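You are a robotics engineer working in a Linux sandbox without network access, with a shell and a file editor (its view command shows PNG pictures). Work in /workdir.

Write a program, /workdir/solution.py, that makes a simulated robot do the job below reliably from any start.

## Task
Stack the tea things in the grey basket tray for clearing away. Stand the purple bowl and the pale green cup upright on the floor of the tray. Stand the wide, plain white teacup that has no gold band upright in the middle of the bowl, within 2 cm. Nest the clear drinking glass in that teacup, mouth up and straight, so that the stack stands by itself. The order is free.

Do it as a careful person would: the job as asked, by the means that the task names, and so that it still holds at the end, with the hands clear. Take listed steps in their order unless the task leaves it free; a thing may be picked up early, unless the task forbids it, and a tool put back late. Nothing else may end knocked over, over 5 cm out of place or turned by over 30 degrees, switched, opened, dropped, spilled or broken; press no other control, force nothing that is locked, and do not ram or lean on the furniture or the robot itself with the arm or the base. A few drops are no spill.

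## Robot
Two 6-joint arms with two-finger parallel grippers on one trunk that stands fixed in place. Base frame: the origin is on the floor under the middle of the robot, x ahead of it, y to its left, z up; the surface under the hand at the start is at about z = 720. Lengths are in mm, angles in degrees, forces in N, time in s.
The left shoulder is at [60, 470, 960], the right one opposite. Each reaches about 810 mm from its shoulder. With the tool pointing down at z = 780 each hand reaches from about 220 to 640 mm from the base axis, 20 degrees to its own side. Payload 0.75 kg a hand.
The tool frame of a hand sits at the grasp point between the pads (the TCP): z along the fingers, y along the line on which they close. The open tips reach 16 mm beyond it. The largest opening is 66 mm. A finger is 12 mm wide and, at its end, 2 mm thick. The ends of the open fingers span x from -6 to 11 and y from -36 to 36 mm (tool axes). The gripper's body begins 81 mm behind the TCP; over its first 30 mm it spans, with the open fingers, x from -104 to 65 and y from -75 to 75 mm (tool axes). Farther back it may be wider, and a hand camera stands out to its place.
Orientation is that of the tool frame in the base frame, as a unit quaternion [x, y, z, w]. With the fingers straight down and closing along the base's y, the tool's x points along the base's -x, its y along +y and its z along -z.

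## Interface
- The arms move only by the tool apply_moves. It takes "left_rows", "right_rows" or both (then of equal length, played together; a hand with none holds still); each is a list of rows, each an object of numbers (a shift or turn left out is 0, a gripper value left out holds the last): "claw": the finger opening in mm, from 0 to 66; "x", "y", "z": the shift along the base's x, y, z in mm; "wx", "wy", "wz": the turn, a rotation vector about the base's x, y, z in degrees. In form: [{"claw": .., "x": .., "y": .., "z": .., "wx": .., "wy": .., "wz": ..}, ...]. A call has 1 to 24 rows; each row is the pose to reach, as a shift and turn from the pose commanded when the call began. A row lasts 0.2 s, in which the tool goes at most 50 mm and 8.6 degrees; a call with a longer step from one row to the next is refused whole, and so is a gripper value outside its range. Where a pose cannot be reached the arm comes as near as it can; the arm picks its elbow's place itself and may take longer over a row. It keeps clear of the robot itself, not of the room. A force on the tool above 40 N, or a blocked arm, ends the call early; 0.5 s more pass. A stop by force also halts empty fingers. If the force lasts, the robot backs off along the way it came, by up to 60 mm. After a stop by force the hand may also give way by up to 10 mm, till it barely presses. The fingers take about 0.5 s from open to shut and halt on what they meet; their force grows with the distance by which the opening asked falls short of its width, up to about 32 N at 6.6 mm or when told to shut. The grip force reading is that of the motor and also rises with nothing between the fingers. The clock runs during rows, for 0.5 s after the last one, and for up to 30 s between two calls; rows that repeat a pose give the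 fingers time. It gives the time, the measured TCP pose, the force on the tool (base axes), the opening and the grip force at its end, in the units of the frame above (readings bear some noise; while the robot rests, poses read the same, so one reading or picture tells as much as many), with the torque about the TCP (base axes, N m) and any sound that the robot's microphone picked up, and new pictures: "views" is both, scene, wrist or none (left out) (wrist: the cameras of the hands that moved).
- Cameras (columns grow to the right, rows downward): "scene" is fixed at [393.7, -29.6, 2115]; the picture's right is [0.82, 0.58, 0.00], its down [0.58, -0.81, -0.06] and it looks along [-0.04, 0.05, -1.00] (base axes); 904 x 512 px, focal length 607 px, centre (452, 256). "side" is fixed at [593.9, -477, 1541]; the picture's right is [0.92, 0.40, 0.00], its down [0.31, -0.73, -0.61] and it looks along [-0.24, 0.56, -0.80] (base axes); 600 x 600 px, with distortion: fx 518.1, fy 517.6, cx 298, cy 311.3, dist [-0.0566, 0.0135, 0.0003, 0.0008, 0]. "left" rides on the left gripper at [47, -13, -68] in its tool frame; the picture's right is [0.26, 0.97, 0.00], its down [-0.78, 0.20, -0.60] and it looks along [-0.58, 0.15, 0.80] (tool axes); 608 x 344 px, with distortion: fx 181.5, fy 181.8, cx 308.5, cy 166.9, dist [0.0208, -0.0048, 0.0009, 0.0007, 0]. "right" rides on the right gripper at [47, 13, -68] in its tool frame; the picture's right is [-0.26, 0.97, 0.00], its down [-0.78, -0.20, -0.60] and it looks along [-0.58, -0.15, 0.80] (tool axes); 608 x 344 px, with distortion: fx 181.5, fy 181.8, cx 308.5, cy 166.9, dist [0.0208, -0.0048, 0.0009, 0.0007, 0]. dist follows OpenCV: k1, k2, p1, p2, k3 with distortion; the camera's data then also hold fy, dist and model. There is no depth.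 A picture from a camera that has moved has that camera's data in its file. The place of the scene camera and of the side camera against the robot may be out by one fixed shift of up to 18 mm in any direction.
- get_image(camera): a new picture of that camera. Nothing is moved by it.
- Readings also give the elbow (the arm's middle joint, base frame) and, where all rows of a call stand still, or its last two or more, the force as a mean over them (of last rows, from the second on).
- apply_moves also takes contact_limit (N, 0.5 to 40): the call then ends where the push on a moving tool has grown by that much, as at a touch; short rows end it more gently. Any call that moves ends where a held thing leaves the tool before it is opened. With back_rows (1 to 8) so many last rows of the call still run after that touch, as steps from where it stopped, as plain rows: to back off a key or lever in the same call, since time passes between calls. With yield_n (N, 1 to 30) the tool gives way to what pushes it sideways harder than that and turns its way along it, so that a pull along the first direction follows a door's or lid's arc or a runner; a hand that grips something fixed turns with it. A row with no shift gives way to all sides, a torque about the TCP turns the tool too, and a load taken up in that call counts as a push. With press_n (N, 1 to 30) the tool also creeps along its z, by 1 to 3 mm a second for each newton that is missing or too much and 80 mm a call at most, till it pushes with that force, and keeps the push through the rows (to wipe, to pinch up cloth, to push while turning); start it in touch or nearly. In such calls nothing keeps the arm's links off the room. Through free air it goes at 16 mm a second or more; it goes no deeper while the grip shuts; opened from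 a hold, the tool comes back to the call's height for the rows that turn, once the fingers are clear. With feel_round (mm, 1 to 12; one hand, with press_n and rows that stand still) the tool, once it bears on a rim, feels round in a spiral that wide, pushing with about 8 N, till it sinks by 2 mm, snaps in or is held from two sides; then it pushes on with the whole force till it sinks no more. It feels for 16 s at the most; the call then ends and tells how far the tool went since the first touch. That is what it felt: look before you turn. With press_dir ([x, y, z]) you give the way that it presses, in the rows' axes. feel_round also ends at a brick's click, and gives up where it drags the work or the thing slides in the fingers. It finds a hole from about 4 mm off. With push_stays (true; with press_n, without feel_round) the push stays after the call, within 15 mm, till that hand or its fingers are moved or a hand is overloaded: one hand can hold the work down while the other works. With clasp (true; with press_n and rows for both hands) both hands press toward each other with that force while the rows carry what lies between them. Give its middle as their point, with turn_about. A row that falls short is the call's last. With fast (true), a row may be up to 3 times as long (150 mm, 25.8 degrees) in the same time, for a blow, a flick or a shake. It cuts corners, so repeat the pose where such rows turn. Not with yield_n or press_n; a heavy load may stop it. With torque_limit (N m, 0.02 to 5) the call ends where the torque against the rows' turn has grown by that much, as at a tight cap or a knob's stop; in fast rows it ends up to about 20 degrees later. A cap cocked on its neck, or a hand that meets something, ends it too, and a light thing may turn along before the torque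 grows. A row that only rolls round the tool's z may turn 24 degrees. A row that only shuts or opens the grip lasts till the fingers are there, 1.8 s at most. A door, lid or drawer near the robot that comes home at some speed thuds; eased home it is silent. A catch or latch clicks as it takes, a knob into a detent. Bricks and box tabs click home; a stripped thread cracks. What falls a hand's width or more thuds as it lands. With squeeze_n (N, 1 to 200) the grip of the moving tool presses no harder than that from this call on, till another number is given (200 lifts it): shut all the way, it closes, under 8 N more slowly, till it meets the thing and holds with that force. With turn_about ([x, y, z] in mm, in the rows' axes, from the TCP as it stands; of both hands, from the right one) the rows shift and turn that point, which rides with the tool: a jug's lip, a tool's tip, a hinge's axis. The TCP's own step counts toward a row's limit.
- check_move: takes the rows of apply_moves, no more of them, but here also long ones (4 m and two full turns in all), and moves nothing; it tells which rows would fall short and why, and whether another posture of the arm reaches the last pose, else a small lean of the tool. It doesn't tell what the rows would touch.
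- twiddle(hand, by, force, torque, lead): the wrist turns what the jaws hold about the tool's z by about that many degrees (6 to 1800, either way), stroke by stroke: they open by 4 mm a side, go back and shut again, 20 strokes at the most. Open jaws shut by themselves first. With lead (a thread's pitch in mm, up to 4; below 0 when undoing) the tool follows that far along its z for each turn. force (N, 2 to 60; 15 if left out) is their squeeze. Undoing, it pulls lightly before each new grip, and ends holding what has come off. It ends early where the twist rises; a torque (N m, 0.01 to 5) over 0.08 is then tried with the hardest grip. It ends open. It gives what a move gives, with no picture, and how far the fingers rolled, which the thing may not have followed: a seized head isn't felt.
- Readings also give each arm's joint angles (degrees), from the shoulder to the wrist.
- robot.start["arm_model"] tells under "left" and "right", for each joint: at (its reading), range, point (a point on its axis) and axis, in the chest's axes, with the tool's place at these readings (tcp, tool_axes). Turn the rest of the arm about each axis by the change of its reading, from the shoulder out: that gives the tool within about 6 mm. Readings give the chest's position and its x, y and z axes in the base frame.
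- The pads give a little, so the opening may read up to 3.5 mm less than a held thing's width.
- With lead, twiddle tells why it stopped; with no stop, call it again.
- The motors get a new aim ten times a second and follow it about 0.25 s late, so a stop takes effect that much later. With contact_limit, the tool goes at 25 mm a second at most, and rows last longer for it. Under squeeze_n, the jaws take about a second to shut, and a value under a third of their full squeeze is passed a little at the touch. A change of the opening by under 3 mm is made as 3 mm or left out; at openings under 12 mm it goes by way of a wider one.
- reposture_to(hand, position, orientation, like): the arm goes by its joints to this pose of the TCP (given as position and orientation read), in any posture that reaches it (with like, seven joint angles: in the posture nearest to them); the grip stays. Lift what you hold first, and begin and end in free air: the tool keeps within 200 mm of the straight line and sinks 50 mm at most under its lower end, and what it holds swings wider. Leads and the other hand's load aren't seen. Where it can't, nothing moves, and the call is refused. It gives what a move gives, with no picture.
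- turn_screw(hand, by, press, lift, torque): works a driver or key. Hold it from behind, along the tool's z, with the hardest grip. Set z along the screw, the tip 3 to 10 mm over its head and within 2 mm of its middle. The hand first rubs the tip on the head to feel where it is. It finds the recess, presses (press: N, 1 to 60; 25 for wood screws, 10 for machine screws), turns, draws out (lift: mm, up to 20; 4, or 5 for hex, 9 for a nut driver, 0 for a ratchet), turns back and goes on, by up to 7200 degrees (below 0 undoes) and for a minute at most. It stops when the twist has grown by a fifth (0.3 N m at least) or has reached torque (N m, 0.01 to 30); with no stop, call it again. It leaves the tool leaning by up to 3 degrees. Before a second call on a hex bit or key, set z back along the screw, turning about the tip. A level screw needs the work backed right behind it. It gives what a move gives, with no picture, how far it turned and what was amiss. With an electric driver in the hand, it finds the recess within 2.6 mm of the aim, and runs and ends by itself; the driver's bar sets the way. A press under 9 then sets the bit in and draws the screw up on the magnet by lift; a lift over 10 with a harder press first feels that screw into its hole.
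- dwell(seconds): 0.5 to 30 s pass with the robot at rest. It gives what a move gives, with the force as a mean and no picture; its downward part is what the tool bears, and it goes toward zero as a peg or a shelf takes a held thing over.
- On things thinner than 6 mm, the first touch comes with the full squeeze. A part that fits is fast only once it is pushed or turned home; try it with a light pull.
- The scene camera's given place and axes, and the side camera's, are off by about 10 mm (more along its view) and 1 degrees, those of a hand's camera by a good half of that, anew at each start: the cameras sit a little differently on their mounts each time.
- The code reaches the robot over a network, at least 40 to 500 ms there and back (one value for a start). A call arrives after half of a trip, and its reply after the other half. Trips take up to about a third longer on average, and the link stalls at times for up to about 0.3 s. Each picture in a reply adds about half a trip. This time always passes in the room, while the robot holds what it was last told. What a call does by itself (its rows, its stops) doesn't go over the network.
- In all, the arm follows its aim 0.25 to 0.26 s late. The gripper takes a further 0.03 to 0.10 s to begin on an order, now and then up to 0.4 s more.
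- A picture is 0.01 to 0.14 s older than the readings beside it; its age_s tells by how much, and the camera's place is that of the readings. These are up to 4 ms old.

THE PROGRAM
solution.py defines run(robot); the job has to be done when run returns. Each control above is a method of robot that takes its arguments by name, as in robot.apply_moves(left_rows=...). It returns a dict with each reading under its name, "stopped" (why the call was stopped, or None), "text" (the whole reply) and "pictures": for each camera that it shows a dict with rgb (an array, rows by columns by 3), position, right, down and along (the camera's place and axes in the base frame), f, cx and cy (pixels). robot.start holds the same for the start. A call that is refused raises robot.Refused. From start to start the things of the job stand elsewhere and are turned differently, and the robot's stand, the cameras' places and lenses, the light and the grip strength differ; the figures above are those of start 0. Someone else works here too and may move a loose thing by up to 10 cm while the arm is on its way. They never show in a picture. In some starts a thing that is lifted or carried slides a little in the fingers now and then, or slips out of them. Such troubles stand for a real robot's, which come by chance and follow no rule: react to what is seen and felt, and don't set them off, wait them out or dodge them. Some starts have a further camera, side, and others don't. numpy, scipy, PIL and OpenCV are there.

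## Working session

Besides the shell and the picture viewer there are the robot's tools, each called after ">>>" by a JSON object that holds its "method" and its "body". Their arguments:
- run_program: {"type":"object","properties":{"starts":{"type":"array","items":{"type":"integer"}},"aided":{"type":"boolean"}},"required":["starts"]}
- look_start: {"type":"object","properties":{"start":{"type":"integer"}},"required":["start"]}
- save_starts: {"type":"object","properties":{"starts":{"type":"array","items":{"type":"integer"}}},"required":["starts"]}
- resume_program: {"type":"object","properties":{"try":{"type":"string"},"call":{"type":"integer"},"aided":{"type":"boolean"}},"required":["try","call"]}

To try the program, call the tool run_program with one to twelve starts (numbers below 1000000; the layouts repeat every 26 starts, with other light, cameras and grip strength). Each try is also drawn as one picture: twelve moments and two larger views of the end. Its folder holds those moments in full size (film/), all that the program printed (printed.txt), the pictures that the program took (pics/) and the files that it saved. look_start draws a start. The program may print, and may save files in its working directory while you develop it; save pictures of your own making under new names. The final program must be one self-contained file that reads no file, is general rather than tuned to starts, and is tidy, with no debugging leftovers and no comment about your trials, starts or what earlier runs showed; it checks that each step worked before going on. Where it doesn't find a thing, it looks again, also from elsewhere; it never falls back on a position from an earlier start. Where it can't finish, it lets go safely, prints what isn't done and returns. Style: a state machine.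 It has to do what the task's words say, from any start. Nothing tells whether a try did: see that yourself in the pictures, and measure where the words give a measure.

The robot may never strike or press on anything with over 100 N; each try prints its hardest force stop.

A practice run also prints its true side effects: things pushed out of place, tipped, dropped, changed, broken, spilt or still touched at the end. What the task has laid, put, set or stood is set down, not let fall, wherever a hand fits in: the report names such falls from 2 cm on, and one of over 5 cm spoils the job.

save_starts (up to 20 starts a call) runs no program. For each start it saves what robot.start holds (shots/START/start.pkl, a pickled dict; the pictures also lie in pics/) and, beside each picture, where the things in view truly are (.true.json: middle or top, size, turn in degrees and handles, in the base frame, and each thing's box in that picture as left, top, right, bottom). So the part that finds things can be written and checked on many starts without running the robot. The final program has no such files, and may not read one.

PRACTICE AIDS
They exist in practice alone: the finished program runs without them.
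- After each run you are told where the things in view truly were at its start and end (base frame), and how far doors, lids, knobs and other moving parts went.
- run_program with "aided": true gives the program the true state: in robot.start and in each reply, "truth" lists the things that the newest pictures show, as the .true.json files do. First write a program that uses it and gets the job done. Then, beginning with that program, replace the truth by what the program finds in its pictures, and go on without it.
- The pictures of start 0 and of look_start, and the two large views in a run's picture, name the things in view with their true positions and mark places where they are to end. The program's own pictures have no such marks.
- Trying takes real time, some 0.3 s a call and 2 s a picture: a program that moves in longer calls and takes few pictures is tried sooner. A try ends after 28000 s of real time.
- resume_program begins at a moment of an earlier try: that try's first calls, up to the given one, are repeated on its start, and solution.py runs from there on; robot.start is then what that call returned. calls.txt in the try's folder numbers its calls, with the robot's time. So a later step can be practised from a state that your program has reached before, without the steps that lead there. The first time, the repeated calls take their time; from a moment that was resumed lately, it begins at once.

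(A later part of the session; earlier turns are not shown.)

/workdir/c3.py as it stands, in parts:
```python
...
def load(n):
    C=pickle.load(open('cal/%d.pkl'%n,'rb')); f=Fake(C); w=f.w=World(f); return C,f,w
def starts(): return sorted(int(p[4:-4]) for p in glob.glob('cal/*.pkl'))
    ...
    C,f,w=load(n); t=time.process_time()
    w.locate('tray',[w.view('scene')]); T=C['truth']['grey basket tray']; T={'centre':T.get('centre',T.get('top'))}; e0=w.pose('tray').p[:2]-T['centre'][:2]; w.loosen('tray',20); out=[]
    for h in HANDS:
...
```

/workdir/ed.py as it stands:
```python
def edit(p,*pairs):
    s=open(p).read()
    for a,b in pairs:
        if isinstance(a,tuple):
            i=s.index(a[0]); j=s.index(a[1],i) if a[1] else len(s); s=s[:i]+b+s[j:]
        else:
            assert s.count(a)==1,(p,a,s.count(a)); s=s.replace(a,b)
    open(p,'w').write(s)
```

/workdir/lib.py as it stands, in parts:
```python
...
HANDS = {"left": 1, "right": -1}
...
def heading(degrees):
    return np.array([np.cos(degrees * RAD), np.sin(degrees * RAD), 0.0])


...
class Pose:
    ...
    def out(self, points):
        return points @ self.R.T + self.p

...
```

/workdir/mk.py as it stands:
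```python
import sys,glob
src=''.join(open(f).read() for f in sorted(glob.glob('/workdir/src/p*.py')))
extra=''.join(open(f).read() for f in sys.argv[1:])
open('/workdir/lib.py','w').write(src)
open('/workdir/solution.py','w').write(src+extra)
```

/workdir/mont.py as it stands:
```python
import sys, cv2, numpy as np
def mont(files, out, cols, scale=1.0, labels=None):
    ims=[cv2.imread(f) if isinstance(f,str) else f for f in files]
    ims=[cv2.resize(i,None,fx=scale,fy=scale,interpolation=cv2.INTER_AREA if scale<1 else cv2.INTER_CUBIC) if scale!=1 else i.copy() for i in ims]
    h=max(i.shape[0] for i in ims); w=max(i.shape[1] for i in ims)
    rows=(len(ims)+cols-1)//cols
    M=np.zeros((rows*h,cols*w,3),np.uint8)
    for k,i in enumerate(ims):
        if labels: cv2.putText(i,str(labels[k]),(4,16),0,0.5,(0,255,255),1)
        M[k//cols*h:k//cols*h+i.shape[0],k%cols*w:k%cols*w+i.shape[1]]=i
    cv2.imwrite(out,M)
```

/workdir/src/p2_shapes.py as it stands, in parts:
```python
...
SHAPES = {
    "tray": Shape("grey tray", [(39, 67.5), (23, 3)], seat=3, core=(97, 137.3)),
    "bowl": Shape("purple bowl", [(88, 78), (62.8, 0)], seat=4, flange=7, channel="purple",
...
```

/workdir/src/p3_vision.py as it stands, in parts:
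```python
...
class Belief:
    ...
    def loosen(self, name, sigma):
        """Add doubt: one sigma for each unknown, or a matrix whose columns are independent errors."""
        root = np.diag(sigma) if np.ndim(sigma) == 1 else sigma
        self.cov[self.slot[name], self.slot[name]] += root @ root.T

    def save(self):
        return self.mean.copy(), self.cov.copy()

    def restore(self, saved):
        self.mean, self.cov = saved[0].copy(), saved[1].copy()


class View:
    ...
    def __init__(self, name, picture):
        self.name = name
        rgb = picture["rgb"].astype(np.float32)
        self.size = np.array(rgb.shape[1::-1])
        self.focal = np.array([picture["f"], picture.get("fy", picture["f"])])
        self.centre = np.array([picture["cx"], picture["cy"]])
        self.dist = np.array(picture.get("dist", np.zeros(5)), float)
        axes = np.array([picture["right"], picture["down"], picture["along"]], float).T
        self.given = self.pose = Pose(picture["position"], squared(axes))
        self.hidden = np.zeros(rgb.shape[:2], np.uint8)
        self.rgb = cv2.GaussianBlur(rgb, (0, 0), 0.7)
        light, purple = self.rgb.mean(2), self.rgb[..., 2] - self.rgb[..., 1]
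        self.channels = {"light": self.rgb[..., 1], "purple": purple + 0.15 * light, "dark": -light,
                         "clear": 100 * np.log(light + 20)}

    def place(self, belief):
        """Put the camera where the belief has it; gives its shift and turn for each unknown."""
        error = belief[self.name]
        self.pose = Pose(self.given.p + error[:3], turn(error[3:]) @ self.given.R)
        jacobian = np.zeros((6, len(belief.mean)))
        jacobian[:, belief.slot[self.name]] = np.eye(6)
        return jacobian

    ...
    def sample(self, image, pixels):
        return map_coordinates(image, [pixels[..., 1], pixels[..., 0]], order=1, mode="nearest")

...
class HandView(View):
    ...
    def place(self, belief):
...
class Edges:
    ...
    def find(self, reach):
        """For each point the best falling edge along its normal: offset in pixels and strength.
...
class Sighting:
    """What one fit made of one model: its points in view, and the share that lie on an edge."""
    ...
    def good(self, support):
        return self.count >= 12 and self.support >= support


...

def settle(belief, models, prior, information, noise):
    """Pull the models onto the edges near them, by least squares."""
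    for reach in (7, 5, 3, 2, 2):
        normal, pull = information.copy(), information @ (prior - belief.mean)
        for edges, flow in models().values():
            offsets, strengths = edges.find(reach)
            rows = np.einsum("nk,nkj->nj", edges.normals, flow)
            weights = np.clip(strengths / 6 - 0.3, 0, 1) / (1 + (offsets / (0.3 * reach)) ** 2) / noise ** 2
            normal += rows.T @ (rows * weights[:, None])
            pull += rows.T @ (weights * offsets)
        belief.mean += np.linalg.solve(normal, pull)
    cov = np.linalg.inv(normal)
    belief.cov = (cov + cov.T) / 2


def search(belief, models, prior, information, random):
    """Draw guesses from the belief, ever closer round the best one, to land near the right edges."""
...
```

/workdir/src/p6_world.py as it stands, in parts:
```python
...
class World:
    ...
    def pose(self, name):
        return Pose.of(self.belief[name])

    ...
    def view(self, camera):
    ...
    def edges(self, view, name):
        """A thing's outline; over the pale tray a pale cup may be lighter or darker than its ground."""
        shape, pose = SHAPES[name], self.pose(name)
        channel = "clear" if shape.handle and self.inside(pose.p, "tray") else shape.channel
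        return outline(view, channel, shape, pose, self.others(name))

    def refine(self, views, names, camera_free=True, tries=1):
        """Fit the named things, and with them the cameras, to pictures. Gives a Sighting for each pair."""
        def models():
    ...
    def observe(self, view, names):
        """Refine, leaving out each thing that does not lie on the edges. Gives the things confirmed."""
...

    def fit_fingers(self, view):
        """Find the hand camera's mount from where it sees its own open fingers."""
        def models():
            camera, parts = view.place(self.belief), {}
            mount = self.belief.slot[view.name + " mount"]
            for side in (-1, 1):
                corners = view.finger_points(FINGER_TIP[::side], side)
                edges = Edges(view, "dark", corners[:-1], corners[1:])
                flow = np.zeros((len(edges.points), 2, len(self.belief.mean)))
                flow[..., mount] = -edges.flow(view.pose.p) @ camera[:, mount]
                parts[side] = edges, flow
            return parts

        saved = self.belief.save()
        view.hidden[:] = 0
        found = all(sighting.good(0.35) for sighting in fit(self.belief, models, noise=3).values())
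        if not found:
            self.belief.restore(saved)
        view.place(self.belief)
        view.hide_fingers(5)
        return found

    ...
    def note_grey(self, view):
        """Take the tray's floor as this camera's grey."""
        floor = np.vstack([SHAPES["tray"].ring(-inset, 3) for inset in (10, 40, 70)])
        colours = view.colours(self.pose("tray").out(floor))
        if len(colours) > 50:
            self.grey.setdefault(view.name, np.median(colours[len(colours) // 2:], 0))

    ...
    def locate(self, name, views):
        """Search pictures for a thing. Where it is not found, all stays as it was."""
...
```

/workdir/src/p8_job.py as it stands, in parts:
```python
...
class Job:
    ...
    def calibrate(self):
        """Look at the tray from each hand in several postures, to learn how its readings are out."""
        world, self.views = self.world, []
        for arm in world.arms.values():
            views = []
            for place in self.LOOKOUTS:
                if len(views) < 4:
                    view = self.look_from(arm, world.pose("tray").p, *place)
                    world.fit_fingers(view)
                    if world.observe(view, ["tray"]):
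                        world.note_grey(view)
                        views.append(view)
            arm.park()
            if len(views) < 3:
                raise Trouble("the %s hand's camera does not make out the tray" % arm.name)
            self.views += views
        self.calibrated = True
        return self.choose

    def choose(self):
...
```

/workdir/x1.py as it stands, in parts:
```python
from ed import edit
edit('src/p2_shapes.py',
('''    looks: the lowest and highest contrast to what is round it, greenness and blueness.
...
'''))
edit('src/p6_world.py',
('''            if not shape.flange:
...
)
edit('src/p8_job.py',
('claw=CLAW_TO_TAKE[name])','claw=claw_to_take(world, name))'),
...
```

```bash
cd /workdir && cat > c7.py <<'E'
"""per-try success of evidence variants on stressed first views"""
from c3 import *
def ev(kind,k,lo=-0.3):
    def edge_evidence(view, channel, pixels, normals, blur):
        image = view.channels[channel]
        if channel=='light' and kind=='log': image=view.channels['clear']
        if channel=='light' and kind=='cap': image=np.minimum(view.channels['clear'],np.percentile(view.channels['clear'],75))
        smooth, step = cv2.GaussianBlur(image, (0, 0), blur), normals * blur
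        return np.clip((view.sample(smooth, pixels - step) - view.sample(smooth, pixels + step)) / k, lo, 1)
    return edge_evidence
V={'base':ev('',25),'lin50':ev('',50),'log25':ev('log',25),'log40':ev('log',40),'log60':ev('log',60),'log40 -1':ev('log',40,-1),'log40 0':ev('log',40,0),'cap25':ev('cap',25),'cap40':ev('cap',40)}
rng=np.random.default_rng(int(sys.argv[1])); res={k:[] for k in V}; tm=dict.fromkeys(V,0)
for n in starts()[int(sys.argv[1])::2]:
    C,f,w=load(n); w.locate('tray',[w.view('scene')]); T=C['truth']['grey basket tray']; T=T.get('centre',T.get('top'))
    w.loosen('tray',20); base=w.belief.save(); s0=S.edge_evidence
    for h in HANDS:
        S.edge_evidence=s0; w.belief.restore(base); f.i[h]=0; v=w.view(h); w.fit_fingers(v); b2=w.belief.save()
        for r in range(3):
            p=np.array(T[:2])+heading(rng.uniform(0,360))[:2]*(25+15*r)
            for k,sf in V.items():
                S.edge_evidence=sf; w.belief.restore(b2); w.belief['tray'][:2]=p; v.place(w.belief); t=time.process_time()
                res[k].append(w.refine([v],['tray'])[v,'tray'].support>0.85); tm[k]+=time.process_time()-t
    S.edge_evidence=s0
for k in V: print('%-16s'%k,np.mean(np.reshape(res[k],(-1,3)),0)*100,'%.2f'%(tm[k]/len(res[k])))
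E
export OMP_NUM_THREADS=1; (python3 c7.py 0 > /tmp/a.txt & python3 c7.py 1 > /tmp/b.txt; wait); cat /tmp/a.txt /tmp/b.txt
```

```text
base             [ 86.2  81.0  50.0] 0.06
lin50            [ 91.4  86.2  56.9] 0.06
log25            [ 87.9  82.8  62.1] 0.06
log40            [ 98.3  89.7  65.5] 0.06
log60            [ 96.6  89.7  63.8] 0.06
log40 -1         [ 98.3  89.7  65.5] 0.06
log40 0          [ 96.6  93.1  69.0] 0.06
cap25            [ 91.4  84.5  81.0] 0.06
cap40            [ 93.1  86.2  75.9] 0.06
base             [ 94.8  87.9  70.7] 0.06
lin50            [ 94.8  91.4  79.3] 0.06
log25            [ 96.6  86.2  72.4] 0.06
log40            [ 98.3  93.1  82.8] 0.06
log60            [ 98.3  94.8  87.9] 0.06
log40 -1         [ 98.3  94.8  79.3] 0.06
log40 0          [ 98.3  94.8  84.5] 0.06
cap25            [ 96.6  98.3  89.7] 0.06
cap40            [ 94.8  98.3  86.2] 0.06
```

```bash
cd /workdir && python3 - <<'E'
from ed import edit
edit('src/p2_shapes.py',('seat=3, core=(97, 137.3)),','seat=3, core=(97, 137.3), channel="pale"),'))
edit('src/p3_vision.py',('"clear": 100 * np.log(light + 20)}','"clear": 100 * np.log(light + 20), "pale": 60 * np.log(light + 20)}'))
E
python3 mk.py devtools.py; cat > c8.py <<'E'
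"""success of restart variants on stressed first views"""
from c3 import *
def mk(kind,spread=1.0):
    def fit(belief, models, noise=1.5, tries=1):
        prior, information, results = belief.save(), np.linalg.inv(belief.cov), []
        for seed in range(tries):
            random=np.random.default_rng(seed)
            belief.restore(prior)
            if seed and kind=='draw': belief.mean+=spread*np.linalg.cholesky(belief.cov)@random.standard_normal(len(belief.mean))
            if seed and kind=='best': belief.mean=max(results, key=lambda result: result[0])[1][0].copy()
            if seed and kind=='last': belief.mean=results[-1][1][0].copy()
            if seed and kind=='bestdraw': belief.mean=max(results, key=lambda result: result[0])[1][0]+spread*np.linalg.cholesky(belief.cov)@random.standard_normal(len(belief.mean))
            search(belief, models, prior[0], information, random)
            settle(belief, models, prior[0], information, noise)
            supports = [Sighting(edges).support for edges, _ in models().values()]
            results.append((sum(supports), belief.save()))
            if min(supports, default=1) > 0.92: break
        belief.restore(max(results, key=lambda result: result[0])[1])
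        return {name: Sighting(edges) for name, (edges, _) in models().items()}
    return fit
V={'same':mk(''),'draw':mk('draw'),'draw1.5':mk('draw',1.5),'best':mk('best'),'last':mk('last'),'bestdraw':mk('bestdraw')}
rng=np.random.default_rng(int(sys.argv[1])); res={k:[] for k in V}; tm=dict.fromkeys(V,0); bad=[]
for n in starts()[int(sys.argv[1])::2]:
    C,f,w=load(n); w.locate('tray',[w.view('scene')]); T=C['truth']['grey basket tray']; T=T.get('centre',T.get('top'))
    w.loosen('tray',20); base=w.belief.save(); s0=S.fit
    for h in HANDS:
        S.fit=s0; w.belief.restore(base); f.i[h]=0; v=w.view(h); w.fit_fingers(v); b2=w.belief.save()
        for r in range(3):
            p=np.array(T[:2])+heading(rng.uniform(0,360))[:2]*(40+15*r)
            for k,sf in V.items():
                S.fit=sf; w.belief.restore(b2); w.belief['tray'][:2]=p; v.place(w.belief); t=time.process_time()
                g=w.refine([v],['tray'],tries=8)[v,'tray'].support; res[k].append(g>0.85); tm[k]+=time.process_time()-t
                if g<0.92: bad.append(round(g,2))
    S.fit=s0
for k in V: print('%-16s'%k,np.mean(np.reshape(res[k],(-1,3)),0)*100,'%.2f'%(tm[k]/len(res[k])))
print(np.histogram(bad,np.arange(.3,.96,.05))[0])
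E
export OMP_NUM_THREADS=1; (python3 c8.py 0 > /tmp/a.txt & python3 c8.py 1 > /tmp/b.txt; wait); cat /tmp/a.txt /tmp/b.txt
```

```text
same             [100.0 100.0  82.8] 0.13
draw             [100.0  98.3  86.2] 0.12
draw1.5          [100.0 100.0  89.7] 0.11
best             [ 96.6 100.0  87.9] 0.12
last             [ 96.6 100.0  86.2] 0.12
bestdraw         [ 98.3 100.0  96.6] 0.11
[ 0  0  0  3  8  6  8  7 15  0  0 17 18]
same             [100.0  96.6  84.5] 0.10
draw             [100.0 100.0  94.8] 0.08
draw1.5          [100.0 100.0  96.6] 0.08
best             [ 96.6  96.6  87.9] 0.09
last             [ 98.3  96.6  86.2] 0.09
bestdraw         [100.0 100.0 100.0] 0.07
[ 0  0  2  0 11 18  5  0  0  2  0  0  0]
```

```bash
cd /workdir && python3 - <<'E'
from ed import edit
edit('src/p3_vision.py',(('    prior, information, results = belief.save()','def settle'),'''    (prior, cov), information = belief.save(), np.linalg.inv(belief.cov)
    random, most, best = np.random.default_rng(0), -1, None
    for _ in range(tries):
        search(belief, models, prior, information, random)
        settle(belief, models, prior, information, noise)
        supports = [Sighting(edges).support for edges, _ in models().values()]
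        if sum(supports) > most:
            most, best = sum(supports), belief.save()
        if min(supports, default=1) > 0.92:
            break
        belief.restore((best[0] + np.linalg.cholesky(cov) @ random.standard_normal(len(prior)), cov))
    belief.restore(best)
    return {name: Sighting(edges) for name, (edges, _) in models().items()}


'''))
edit('src/p6_world.py',('    def fit_fingers(self, view):','    def fit_fingers(self, view, tries=1):'),('fit(self.belief, models, noise=3)','fit(self.belief, models, noise=3, tries=tries)'))
E
python3 mk.py devtools.py; cat > c9.py <<'E'
"""finger fits: one try against many"""
from c3 import *
f0=S.fit; last=[None]
def fit(*a,**k): r=f0(*a,**k); last[0]=r; return r
S.fit=fit
for n in starts()[int(sys.argv[1])::2]:
    C,f,w=load(n); base=w.belief.save()
    for h in HANDS:
        s='%3d %-5s'%(n,h); ms=[]
        for k in range(4):
            for tries in (1,8):
                w.belief.restore(base); f.i[h]=k; v=w.view(h); ok=w.fit_fingers(v,tries); ms.append(w.belief[h+' mount'][:3].copy() if ok else np.full(3,np.nan))
                if k<2: s+=' | %s %s'%(' '.join('%.2f'%g.support for g in last[0].values()),ms[-1])
        ms=np.array(ms); ref=np.nanmedian(ms[1::2],0); d=np.linalg.norm(ms-ref,axis=1)
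        print(s,'  dev1',d[::2],'dev8',d[1::2],'<<<' if np.nanmax(d)>2.5 else '',flush=True)
E
export OMP_NUM_THREADS=1; (python3 c9.py 0 > /tmp/a.txt 2>/dev/null & python3 c9.py 1 > /tmp/b.txt 2>/dev/null; wait); cat /tmp/a.txt /tmp/b.txt | grep '<<<\|nan   nan   nan\]' | cut -c1-215
```

```text
  9 left  | 0.90 0.18 [  nan   nan   nan] | 0.90 0.18 [  nan   nan   nan] | 0.95 0.79 [  3.6   1.5  -8.4] | 0.95 0.79 [  3.6   1.5  -8.4]   dev1 [  nan   0.2   0.2   nan] dev8 [  nan   0.2   0.2   nan] 
  9 right | 0.79 0.82 [ -2.3  -1.1   2.7] | 0.79 0.82 [ -2.3  -1.1   2.7] | 1.00 0.96 [ -1.9  -1.6   2.9] | 1.00 0.96 [ -1.9  -1.6   2.9]   dev1 [  0.8   0.8   1.3   3.5] dev8 [  0.8   0.8   1.3   3.5] <<<
 14 left  | 0.20 0.55 [  nan   nan   nan] | 0.74 0.79 [-13.4   5.3   5.3] | 0.79 0.98 [-13.5   5.1   5.3] | 0.79 0.98 [-13.5   5.1   5.3]   dev1 [  nan   0.2   nan   0.7] dev8 [  0.0   0.2   nan   0.7] 
 27 right | 0.55 0.82 [ -0.7  -3.1   7.8] | 0.59 0.82 [ -0.7  -3.1   7.9] | 1.00 0.98 [ -1.0  -3.0   9.6] | 1.00 0.98 [ -1.0  -3.0   9.6]   dev1 [  0.9   1.0   1.8   4.4] dev8 [  0.8   1.0   1.8   4.4] <<<
 35 left  | 0.48 0.35 [  2.7   1.7  -6.7] | 0.48 0.35 [  2.7   1.7  -6.7] | 0.46 0.50 [  3.0   0.0  -7.4] | 0.48 0.50 [  1.8  -0.3  -4.3]   dev1 [  1.5   0.7   1.0   nan] dev8 [  1.5   2.7   1.0   nan] <<<
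 54 right | 0.39 0.95 [ -0.4   4.4  -7.0] | 0.41 0.97 [ -0.3   4.4  -7.1] | 1.00 1.00 [  0.3   5.2  -8.8] | 1.00 1.00 [  0.3   5.2  -8.8]   dev1 [  0.8   1.5   0.9   5.2] dev8 [  0.7   1.5   0.9   5.2] <<<
 79 right | 0.47 0.80 [  2.1  -1.5  -7.0] | 0.47 0.83 [  2.1  -1.5  -7.0] | 0.90 0.97 [  3.8  -1.3  -9.0] | 0.90 0.97 [  3.8  -1.3  -9.0]   dev1 [  1.3   1.8   1.2   4.0] dev8 [  1.3   1.8   1.2   4.0] <<<
 83 right | 0.44 0.98 [  7.2   4.5  -1.7] | 0.44 0.98 [  7.2   4.5  -1.7] | 0.55 0.97 [  9.6   5.3  -6.6] | 0.57 0.97 [  9.6   5.3  -6.6]   dev1 [  2.1   3.6   2.3   1.9] dev8 [  2.1   3.6   2.0   1.9] <<<
113 left  | 0.85 0.16 [  nan   nan   nan] | 0.88 0.18 [  nan   nan   nan] | 0.93 0.95 [-10.4   1.3   9.0] | 0.93 0.95 [-10.4   1.3   9.0]   dev1 [  nan   0.3   0.3   nan] dev8 [  nan   0.3   0.3   nan] 
  2 left  | 0.87 0.69 [ -3.4   1.9   6.2] | 0.87 0.69 [ -3.4   1.9   6.2] | 0.98 1.00 [ -3.5   1.9   6.7] | 0.98 1.00 [ -3.5   1.9   6.7]   dev1 [  0.1   0.5   0.3   nan] dev8 [  0.1   0.5   0.3   4.7] <<<
  2 right | 0.55 0.81 [  1.4   1.0   8.3] | 0.55 0.81 [  1.4   1.0   8.3] | 0.98 1.00 [ -0.0   1.6  11.8] | 0.98 1.00 [ -0.0   1.6  11.8]   dev1 [  3.6   0.9   nan   nan] dev8 [  3.6   0.9   2.2   nan] <<<
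  6 left  | 0.71 0.15 [  nan   nan   nan] | 0.55 0.42 [  5.6  -0.5  -6.0] | 0.50 0.50 [  3.7  -3.0  -3.2] | 0.50 0.50 [  3.7  -3.0  -3.2]   dev1 [  nan   2.1   nan   nan] dev8 [  2.1   2.1   nan   nan] 
  8 right | 0.34 1.00 [  nan   nan   nan] | 0.37 1.00 [  3.5   2.9  -6.1] | 1.00 0.97 [  4.5   2.5  -7.8] | 1.00 0.97 [  4.5   2.5  -7.8]   dev1 [  nan   0.4   1.3   nan] dev8 [  1.7   0.4   1.3   nan] 
 10 left  | 0.95 0.07 [  nan   nan   nan] | 0.90 0.53 [ -3.4  -1.4   6.5] | 0.98 1.00 [ -3.4  -1.0   6.6] | 0.98 1.00 [ -3.4  -1.0   6.6]   dev1 [  nan   0.2   0.7   1.2] dev8 [  0.1   0.2   0.7   1.2] 
 10 right | 0.63 0.96 [ -8.4  -3.5   6.4] | 0.63 0.96 [ -8.4  -3.5   6.4] | 1.00 0.96 [ -8.7  -4.1   6.6] | 1.00 0.96 [ -8.7  -4.1   6.6]   dev1 [  1.2   1.4   1.5   4.7] dev8 [  1.2   1.4   1.5   4.7] <<<
 38 left  | 0.98 0.87 [  1.4   2.4  -8.5] | 0.98 0.87 [  1.4   2.4  -8.5] | 0.98 1.00 [  1.4   1.6  -8.9] | 0.98 1.00 [  1.4   1.6  -8.9]   dev1 [  0.9   0.4   nan   5.4] dev8 [  0.9   0.4   nan   5.4] <<<
 45 right | 0.36 0.93 [ -1.0   1.6  -3.5] | 0.40 0.93 [ -0.8   1.6  -4.2] | 1.00 1.00 [  0.8   1.5  -7.3] | 1.00 1.00 [  0.8   1.5  -7.3]   dev1 [  3.8   1.4   0.9   nan] dev8 [  3.1   1.4   0.9   nan] <<<
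 53 left  | 0.65 0.09 [  nan   nan   nan] | 0.39 0.59 [ -1.3  -1.3  11.1] | 1.00 1.00 [ -2.0  -1.5  12.6] | 1.00 1.00 [ -2.0  -1.5  12.6]   dev1 [  nan   0.3   0.4   0.9] dev8 [  1.6   0.3   0.4   0.9] 
 57 right | 0.49 0.95 [  6.1   2.0  -4.6] | 0.49 0.95 [  6.1   2.0  -4.6] | 1.00 1.00 [  7.6   3.3  -6.2] | 1.00 1.00 [  7.6   3.3  -6.2]   dev1 [  0.8   2.2   0.7   2.8] dev8 [  0.8   2.2   0.7   2.8] <<<
 61 right | 0.65 0.76 [ -5.2  -2.0   2.1] | 0.65 0.76 [ -5.2  -2.0   2.1] | 1.00 0.98 [ -4.9  -2.2   2.1] | 1.00 0.98 [ -4.9  -2.2   2.1]   dev1 [  0.1   0.3   1.1   3.2] dev8 [  0.1   0.3   1.1   3.2] <<<
 80 right | 0.26 0.93 [  nan   nan   nan] | 0.28 0.93 [  nan   nan   nan] | 1.00 0.97 [  2.4   6.0  -7.8] | 1.00 0.97 [  2.4   6.0  -7.8]   dev1 [  nan   1.4   0.5   4.3] dev8 [  nan   1.4   0.5   5.1] <<<
 84 left  | 0.91 0.26 [  nan   nan   nan] | 0.93 0.26 [  nan   nan   nan] | 0.98 0.50 [  4.0   6.1  -7.5] | 0.98 0.50 [  4.0   6.1  -7.5]   dev1 [  nan   0.0   nan   nan] dev8 [  nan   0.0   nan   nan] 
```

```bash
cd /workdir && python3 - <<'E'
from ed import edit
edit('src/p6_world.py',('    def fit_fingers(self, view, tries=1):','''    def fit_tray(self, view):
        """Find how far a camera is out from where it sees the tray; nearly all of the outline has to fit."""
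        saved = self.belief.save()
        found = self.refine([view], ["tray"], tries=10)[view, "tray"].good(0.82)
        if found:
            self.note_grey(view)
        else:
            self.belief.restore(saved)
        return found

    def fit_fingers(self, view):'''),('noise=3, tries=tries)','noise=3, tries=4)'))
edit('src/p8_job.py',('''                    if world.observe(view, ["tray"]):
                        world.note_grey(view)
                        views.append(view)
''','''                    if world.fit_tray(view):
                        views.append(view)
'''),('''            self.views += views
''','''            self.views += views
        for camera in world.fixed:
            world.fit_tray(world.view(camera))
'''))
E
python3 mk.py devtools.py; cat > c10.py <<'E'
from c3 import *
for n in starts()[int(sys.argv[1])::2]:
    C,f,w=load(n); t=time.process_time()
    w.locate('tray',[w.view('scene')]); T=C['truth']['grey basket tray']; T=T.get('centre',T.get('top')); e0=w.pose('tray').p[:2]-T[:2]; w.loosen('tray',20); out=[]; low=1
    for h in list(HANDS)+w.fixed:
        s=''
        for k in range(4 if h in HANDS else 1):
            v=w.view(h); ff=w.fit_fingers(v) if h in HANDS else True; ok=w.fit_tray(v); v.place(w.belief); g=Sighting(w.edges(v,'tray')); low=min(low,g.support)
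            s+=' %s%3d/%.2f%s'%(' ' if ff else '!',g.count,g.support,' ' if ok else 'X')
        out.append(s)
    print('%3d'%n,e0,w.pose('tray').p[:2]-T[:2],'|'.join(out),'%.1f'%(time.process_time()-t),'<<<' if low<0.9 else '',flush=True)
E
export OMP_NUM_THREADS=1; (python3 c10.py 0 > /tmp/a.txt  & python3 c10.py 1 > /tmp/b.txt ; wait); sort -n /tmp/a.txt /tmp/b.txt
```

```text
  1 [-19.5 -12.3] [ -4.7  -0.6]   117/1.00   171/1.00   118/1.00   117/1.00 |  114/1.00   172/0.92  !114/1.00   117/1.00 |  200/1.00 |  182/0.95  2.5 
  2 [ 12.4   5.0] [ -1.0  -1.2]   113/1.00   175/1.00   122/1.00   119/1.00 |  120/1.00   182/0.92  !118/1.00  !130/1.00 |  166/1.00  2.9 
  3 [ -6.0 -19.9] [  2.2   0.7]   119/1.00   161/1.00   134/1.00   112/1.00 |  110/0.99   137/0.97  !121/0.99  !110/1.00 |  160/1.00 |  187/0.96  2.4 
  4 [ 16.6 -19.4] [  1.1  -3.8]   121/1.00   161/1.00   115/1.00   141/1.00 |  101/1.00  !111/0.97  !114/1.00  !103/1.00 |  144/1.00 |  174/0.97  2.5 
  5 [  2.6  -0.3] [ -6.2   3.1]   117/1.00   191/1.00   125/1.00   122/1.00 |  104/0.94   140/0.95  !106/1.00  !112/1.00 |  216/1.00 |  180/0.96  2.5 
  6 [  0.5   8.9] [  2.6   1.5]   114/1.00   167/1.00  !113/1.00  !127/1.00 |  113/1.00   161/0.93  !114/0.98   114/1.00 |  175/1.00 |  138/0.98  2.5 
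  7 [  2.3  -7.6] [  3.3   1.3]   118/1.00   167/1.00    88/1.00  !122/1.00 |  114/0.98   153/0.95  !118/1.00  !117/1.00 |  227/1.00 |  188/0.96  2.4 
  8 [ -4.4  10.3] [  1.6  -2.2]   115/1.00   160/1.00  !128/1.00  !116/1.00 |  112/1.00   162/0.98  !119/1.00  !109/0.98 |  152/1.00  2.4 
  9 [  4.6  13.1] [ -0.8   4.8]  !113/1.00   173/1.00   111/1.00   122/1.00 |  114/1.00   165/0.91  !112/1.00  !118/1.00 |  191/1.00  2.8 
 10 [  2.8   1.1] [ -1.0   2.8]   113/1.00   171/1.00   118/1.00   126/1.00 |  107/0.94   136/0.96  !115/1.00  !108/1.00 |  204/1.00 |  181/0.96  2.6 
 11 [ -9.9  -0.5] [  0.6  -0.4]   107/1.00   158/1.00  !113/1.00  !113/1.00 |  111/1.00   161/0.96  !134/1.00  !114/1.00 |  181/1.00 |  135/0.99  2.4 
 12 [ 11.7  11.0] [  3.4  -0.5]   108/1.00   167/1.00  ! 90/1.00   115/1.00 |   98/0.96   128/0.96  !109/1.00  !101/1.00 |  169/1.00 |  188/0.96  2.6 
 14 [-20.3  -1.8] [ -3.7  -7.3]   103/1.00   192/1.00  ! 91/1.00   112/1.00 |  115/1.00   140/0.96  !118/1.00   116/1.00 |  227/1.00  2.4 
 16 [  3.6 -26.8] [  8.7  -0.4]   107/1.00   172/1.00   117/1.00   101/1.00 |   96/1.00   127/0.96  !100/1.00  !103/1.00 |  158/0.95 |  179/0.97  2.5 
 18 [ 17.0  -9.1] [ -2.2  -0.9]   108/1.00   193/1.00   125/1.00   119/1.00 |  104/0.99   133/0.95  !114/1.00   106/1.00 |  159/0.94  2.4 
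 20 [  2.5   2.4] [  6.5   2.8]   113/1.00   163/1.00   115/1.00   116/1.00 |  111/1.00   166/0.91  !116/1.00   118/1.00 |  163/0.95  2.9 
 23 [ -4.4  -5.7] [  0.9  -0.6]   112/1.00   170/0.95  ! 92/1.00   124/1.00 |  118/1.00   158/0.96  !119/1.00   122/1.00 |  194/0.93 |  182/0.96  2.4 
 26 [ -3.4 -11.7] [ -1.5   0.3]   117/1.00   196/1.00  !110/1.00  !128/1.00 |  112/0.99   154/0.93  !113/1.00  !110/1.00 |  147/1.00 |  170/0.96  2.6 
 27 [-14.6   5.4] [ -3.3  -0.2]   115/1.00   172/1.00   122/1.00   117/1.00 |  119/1.00   177/0.92  !121/1.00   124/1.00 |  223/1.00 |  180/0.94  2.8 
 28 [-22.1  10.3] [ -1.5  -0.4]   114/1.00   171/1.00  !120/1.00   116/1.00 |   97/1.00   144/0.94  ! 80/1.00  ! 95/1.00 |  164/0.95 |  176/0.94  2.7 
 29 [  9.0  -7.6] [  3.1   1.2]   105/0.94   145/1.00   113/1.00   102/1.00 |  111/0.98   133/1.00   126/1.00  !106/1.00 |  183/0.99 |  196/0.92  2.9 
 30 [ -3.2  -6.9] [  0.7  -3.1]   108/1.00   155/1.00    87/1.00   120/1.00 |  110/1.00   124/0.94  !126/1.00  !110/1.00 |  135/1.00 |  152/0.93  2.4 
 31 [ -3.2 -15.5] [ -7.0   3.5]   132/1.00   187/1.00   133/1.00   122/1.00 |  105/0.96   134/0.97  !103/1.00  !111/1.00 |  170/0.99 |  174/0.96  2.6 
 32 [  0.3 -18.2] [ -0.1   1.4]   122/1.00   184/0.98   119/1.00  !132/1.00 |  104/1.00   151/0.89  !103/1.00   107/1.00 |  190/1.00 |  188/0.92  2.8 <<<
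 33 [-13.1   9.3] [  2.5   4.3]   114/1.00   166/1.00  ! 89/1.00   113/1.00 |  110/0.98   148/0.93   117/1.00  !118/1.00 |  136/1.00 |  199/0.90  3.3 <<<
 34 [  2.7  20.0] [  3.0  -1.1]   107/1.00   139/1.00   116/1.00  !105/0.98 |   98/1.00   129/0.98   107/1.00  !100/0.97 |  153/1.00 |  168/0.86  2.9 <<<
 35 [-31.9  -1.1] [ -0.4   3.2]   114/1.00   156/1.00  !109/1.00  !110/1.00 |  113/1.00   153/0.94  !118/1.00  !123/1.00 |  211/1.00 |  173/0.96  2.8 
 36 [ 17.7  -1.4] [ -0.6   3.8]   102/1.00   155/1.00   103/1.00  !107/1.00 |  110/0.98   142/0.97  !122/1.00   112/1.00 |  218/0.97 |  181/0.97  2.4 
 37 [-19.8  -3.0] [  1.2  -0.0]   106/1.00   143/1.00   106/1.00   104/1.00 |  116/1.00   152/0.96  !137/1.00   112/1.00 |  147/1.00 |  135/0.98  2.3 
 38 [  2.3 -18.6] [  3.2  -1.7]   109/1.00   174/1.00  !103/1.00  !117/1.00 |  115/0.96   150/0.95  !127/1.00  !119/1.00 |  225/1.00 |  189/0.95  2.4 
 44 [ -0.4  15.6] [ -3.0   0.0]   125/1.00   210/1.00   142/1.00   125/1.00 |  115/1.00   150/0.96  !126/1.00   114/1.00 |  134/1.00 |  134/0.94  2.7 
 45 [ 16.8   4.8] [  4.9   0.1]   107/1.00   162/1.00   113/1.00   112/1.00 |  107/1.00   156/0.92  !107/1.00  !111/1.00 |  170/0.99 |  174/0.95  2.5 
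 52 [  1.3 -19.3] [ -1.4   0.1]   109/1.00   176/1.00   116/1.00  !121/1.00 |  114/0.99  !148/0.94  !125/1.00  !114/1.00 |  149/1.00  2.5 
 53 [ 27.1   5.0] [ -1.4  -0.1]  !112/1.00   168/1.00   134/1.00  !125/1.00 |  115/1.00   158/0.90  !117/1.00  !109/1.00 |  153/1.00  2.9 <<<
 54 [ -5.3  -7.3] [ -1.0  -0.7]   119/1.00   165/1.00   124/1.00   118/1.00 |  109/1.00   147/0.95   110/1.00   106/1.00 |  154/1.00  2.4 
 55 [  1.6   9.6] [  1.1   0.4]   111/0.95   145/1.00  !125/1.00  !110/1.00 |  105/0.98   116/1.00  !123/0.99  !100/1.00 |  166/1.00  2.8 
 56 [ -7.7  10.6] [  3.0  -1.6]   113/1.00   185/0.99   104/1.00  !124/1.00 |  114/1.00   124/0.99   133/1.00   109/1.00 |  198/0.93  2.5 
 57 [  2.0   1.9] [ -6.5   3.6]   126/1.00   199/1.00   135/1.00   120/1.00 |  116/0.97  !144/0.96   114/1.00   121/1.00 |  143/1.00  2.5 
 58 [-31.7  26.4] [  0.2   2.9]   102/1.00   150/1.00    96/1.00   112/1.00 |  118/1.00  !161/0.96  !130/1.00  !118/1.00 |  166/1.00  2.7 
 59 [-25.1   2.0] [  3.9   2.6]   106/1.00   184/1.00  ! 93/1.00   116/1.00 |  111/0.96   143/0.94  !119/1.00   116/1.00 |  216/0.98  2.5 
 60 [ -0.2  -4.2] [  2.5  -2.2]   109/1.00   143/1.00   122/1.00   111/0.97 |  116/1.00  !152/0.99  !136/1.00   109/0.97 |  156/1.00  2.5 
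 61 [ -2.6 -31.4] [  0.1   3.4]   120/1.00   166/1.00  !116/1.00   125/1.00 |  109/1.00   150/0.96   117/1.00  !116/1.00 |  148/1.00  2.4 
 62 [ -9.5  30.4] [ -0.3   4.1]   111/1.00   169/1.00  !117/1.00  !115/1.00 |  108/0.95  !135/0.97  !122/1.00  !110/1.00 |  139/1.00  2.5 
 78 [ 18.8  10.3] [ -0.5   2.1]   107/1.00   167/1.00   111/1.00  !118/1.00 |  105/0.99   136/0.94  !117/1.00  !107/1.00 |  211/1.00 |  175/0.95  2.5 
 79 [ -2.6  -4.8] [ -2.8  -0.8]   111/1.00   153/1.00   114/1.00   107/1.00 |  112/1.00   153/0.89  !114/1.00   108/1.00 |  223/0.92 |  177/0.95  3.1 <<<
 80 [-22.3   9.6] [ -1.0  -1.5]   114/1.00   158/1.00   119/1.00   114/1.00 | !112/1.00   155/0.91  !113/1.00  !108/1.00 |  167/1.00 |  180/0.95  3.0 
 81 [-10.5  14.9] [  2.0   1.4]   115/1.00   152/1.00   131/1.00   112/1.00 |   98/1.00   110/1.00   115/0.99    99/1.00 |  222/0.91 |  179/0.96  3.5 
 82 [-19.9  22.8] [  2.0  -0.5]   107/1.00   160/1.00   103/1.00  !120/1.00 |  113/1.00   120/1.00  !127/1.00   106/1.00 |  211/0.94 |  163/0.96  2.5 
 83 [  2.0   9.4] [ -6.6   3.4]   118/1.00   203/1.00   123/1.00   111/1.00 |  117/0.97  !149/0.96   118/1.00   126/1.00 |  150/1.00 |  136/0.99  2.6 
 84 [ 10.8   9.0] [  1.3   3.1]  !110/0.98   170/1.00   113/1.00  !119/1.00 |  107/1.00   156/0.90  !114/1.00  !112/1.00 |  169/1.00 |  177/0.10X 3.7 <<<
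 85 [-22.6 -12.8] [  4.3   1.9]   123/1.00   180/1.00   118/1.00   126/1.00 |  117/0.98   153/0.95   125/1.00   124/1.00 |  157/1.00 |  178/0.92  2.5 
 86 [ -2.6  18.0] [  2.6  -0.7]   106/1.00  !140/1.00   111/1.00   106/0.97 |  108/1.00   141/0.99  !122/1.00   106/0.97 |  153/1.00 |  178/0.93  2.5 
 87 [-19.6  15.8] [ -1.7   4.4]   110/1.00   157/1.00   108/1.00   112/1.00 |  104/1.00   143/0.94   102/1.00   107/1.00 |  159/1.00 |  136/0.99  2.6 
 88 [ -9.5   3.0] [ -1.1   3.3]   116/1.00   175/1.00   117/1.00  !117/1.00 |  110/0.98   141/0.96  !125/1.00  !110/1.00 |  150/1.00 |  199/0.92  3.0 
 89 [-27.3  -0.5] [  1.0  -0.0]   105/1.00   145/1.00   114/1.00   107/1.00 |  117/1.00  !151/0.95  !138/1.00  !111/1.00 |  159/1.00 |  183/0.96  2.5 
109 [ 24.2 -42.5] [ -6.9   2.4]   115/1.00   170/1.00   121/1.00   109/1.00 |  110/0.96   147/0.95  !115/1.00  !123/1.00 |  158/1.00 |  181/0.97  2.4 
113 [ 19.5 -13.1] [ -0.0   4.5]  !113/0.90    76/1.00    34/1.00     0/0.00X|  108/1.00   178/0.94   110/1.00   113/1.00 |  148/0.97 |  178/0.97  3.5 <<<
115 [ 29.8 -23.0] [  0.9  -1.4]   100/0.99   145/1.00   105/1.00  !108/1.00 |  113/1.00   162/0.93  !132/1.00   112/1.00 |  153/1.00 |  189/0.94  2.3 
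```

```bash
cd /workdir && cat > c11.py <<'E'
from c3 import *
from mont import mont
ims=[];labs=[]
for a in sys.argv[1:]:
    n,hh,kk=a.split(':'); C,f,w=load(int(n)); w.locate('tray',[w.view('scene')]); w.loosen('tray',20); done=False
    for h in list(HANDS)+w.fixed:
        for k in range(4 if h in HANDS else 1):
            if done: break
            v=w.view(h); h in HANDS and w.fit_fingers(v)
            if (h,k)==(hh,int(kk)): g=w.refine([v],['tray'],tries=10)[v,'tray']; done=True; V=v
            else: w.fit_tray(v)
    v=V; e=w.edges(v,'tray'); o,st=e.find(3)
    im=((np.clip(v.rgb[...,::-1],0,255)/255.)**.7*255).astype(np.uint8); im[v.hidden>0,2]=160; im=cv2.resize(im,None,fx=1.3,fy=1.3)
    for (u,x),hh in zip(e.pixels,(np.abs(o)<1.3)&(st>3)): cv2.circle(im,(int((u+.5)*1.3),int((x+.5)*1.3)),1,(0,255,0) if hh else (0,0,255),-1)
    ims.append(im); labs.append(a+' %.2f'%g.support)
mont(ims,'v/a.png',2,1,labs)
E
python3 c11.py 113:left:1 113:left:3 14:left:1 53:left:1 84:side:0 34:side:0
```

```text
(no output)
```

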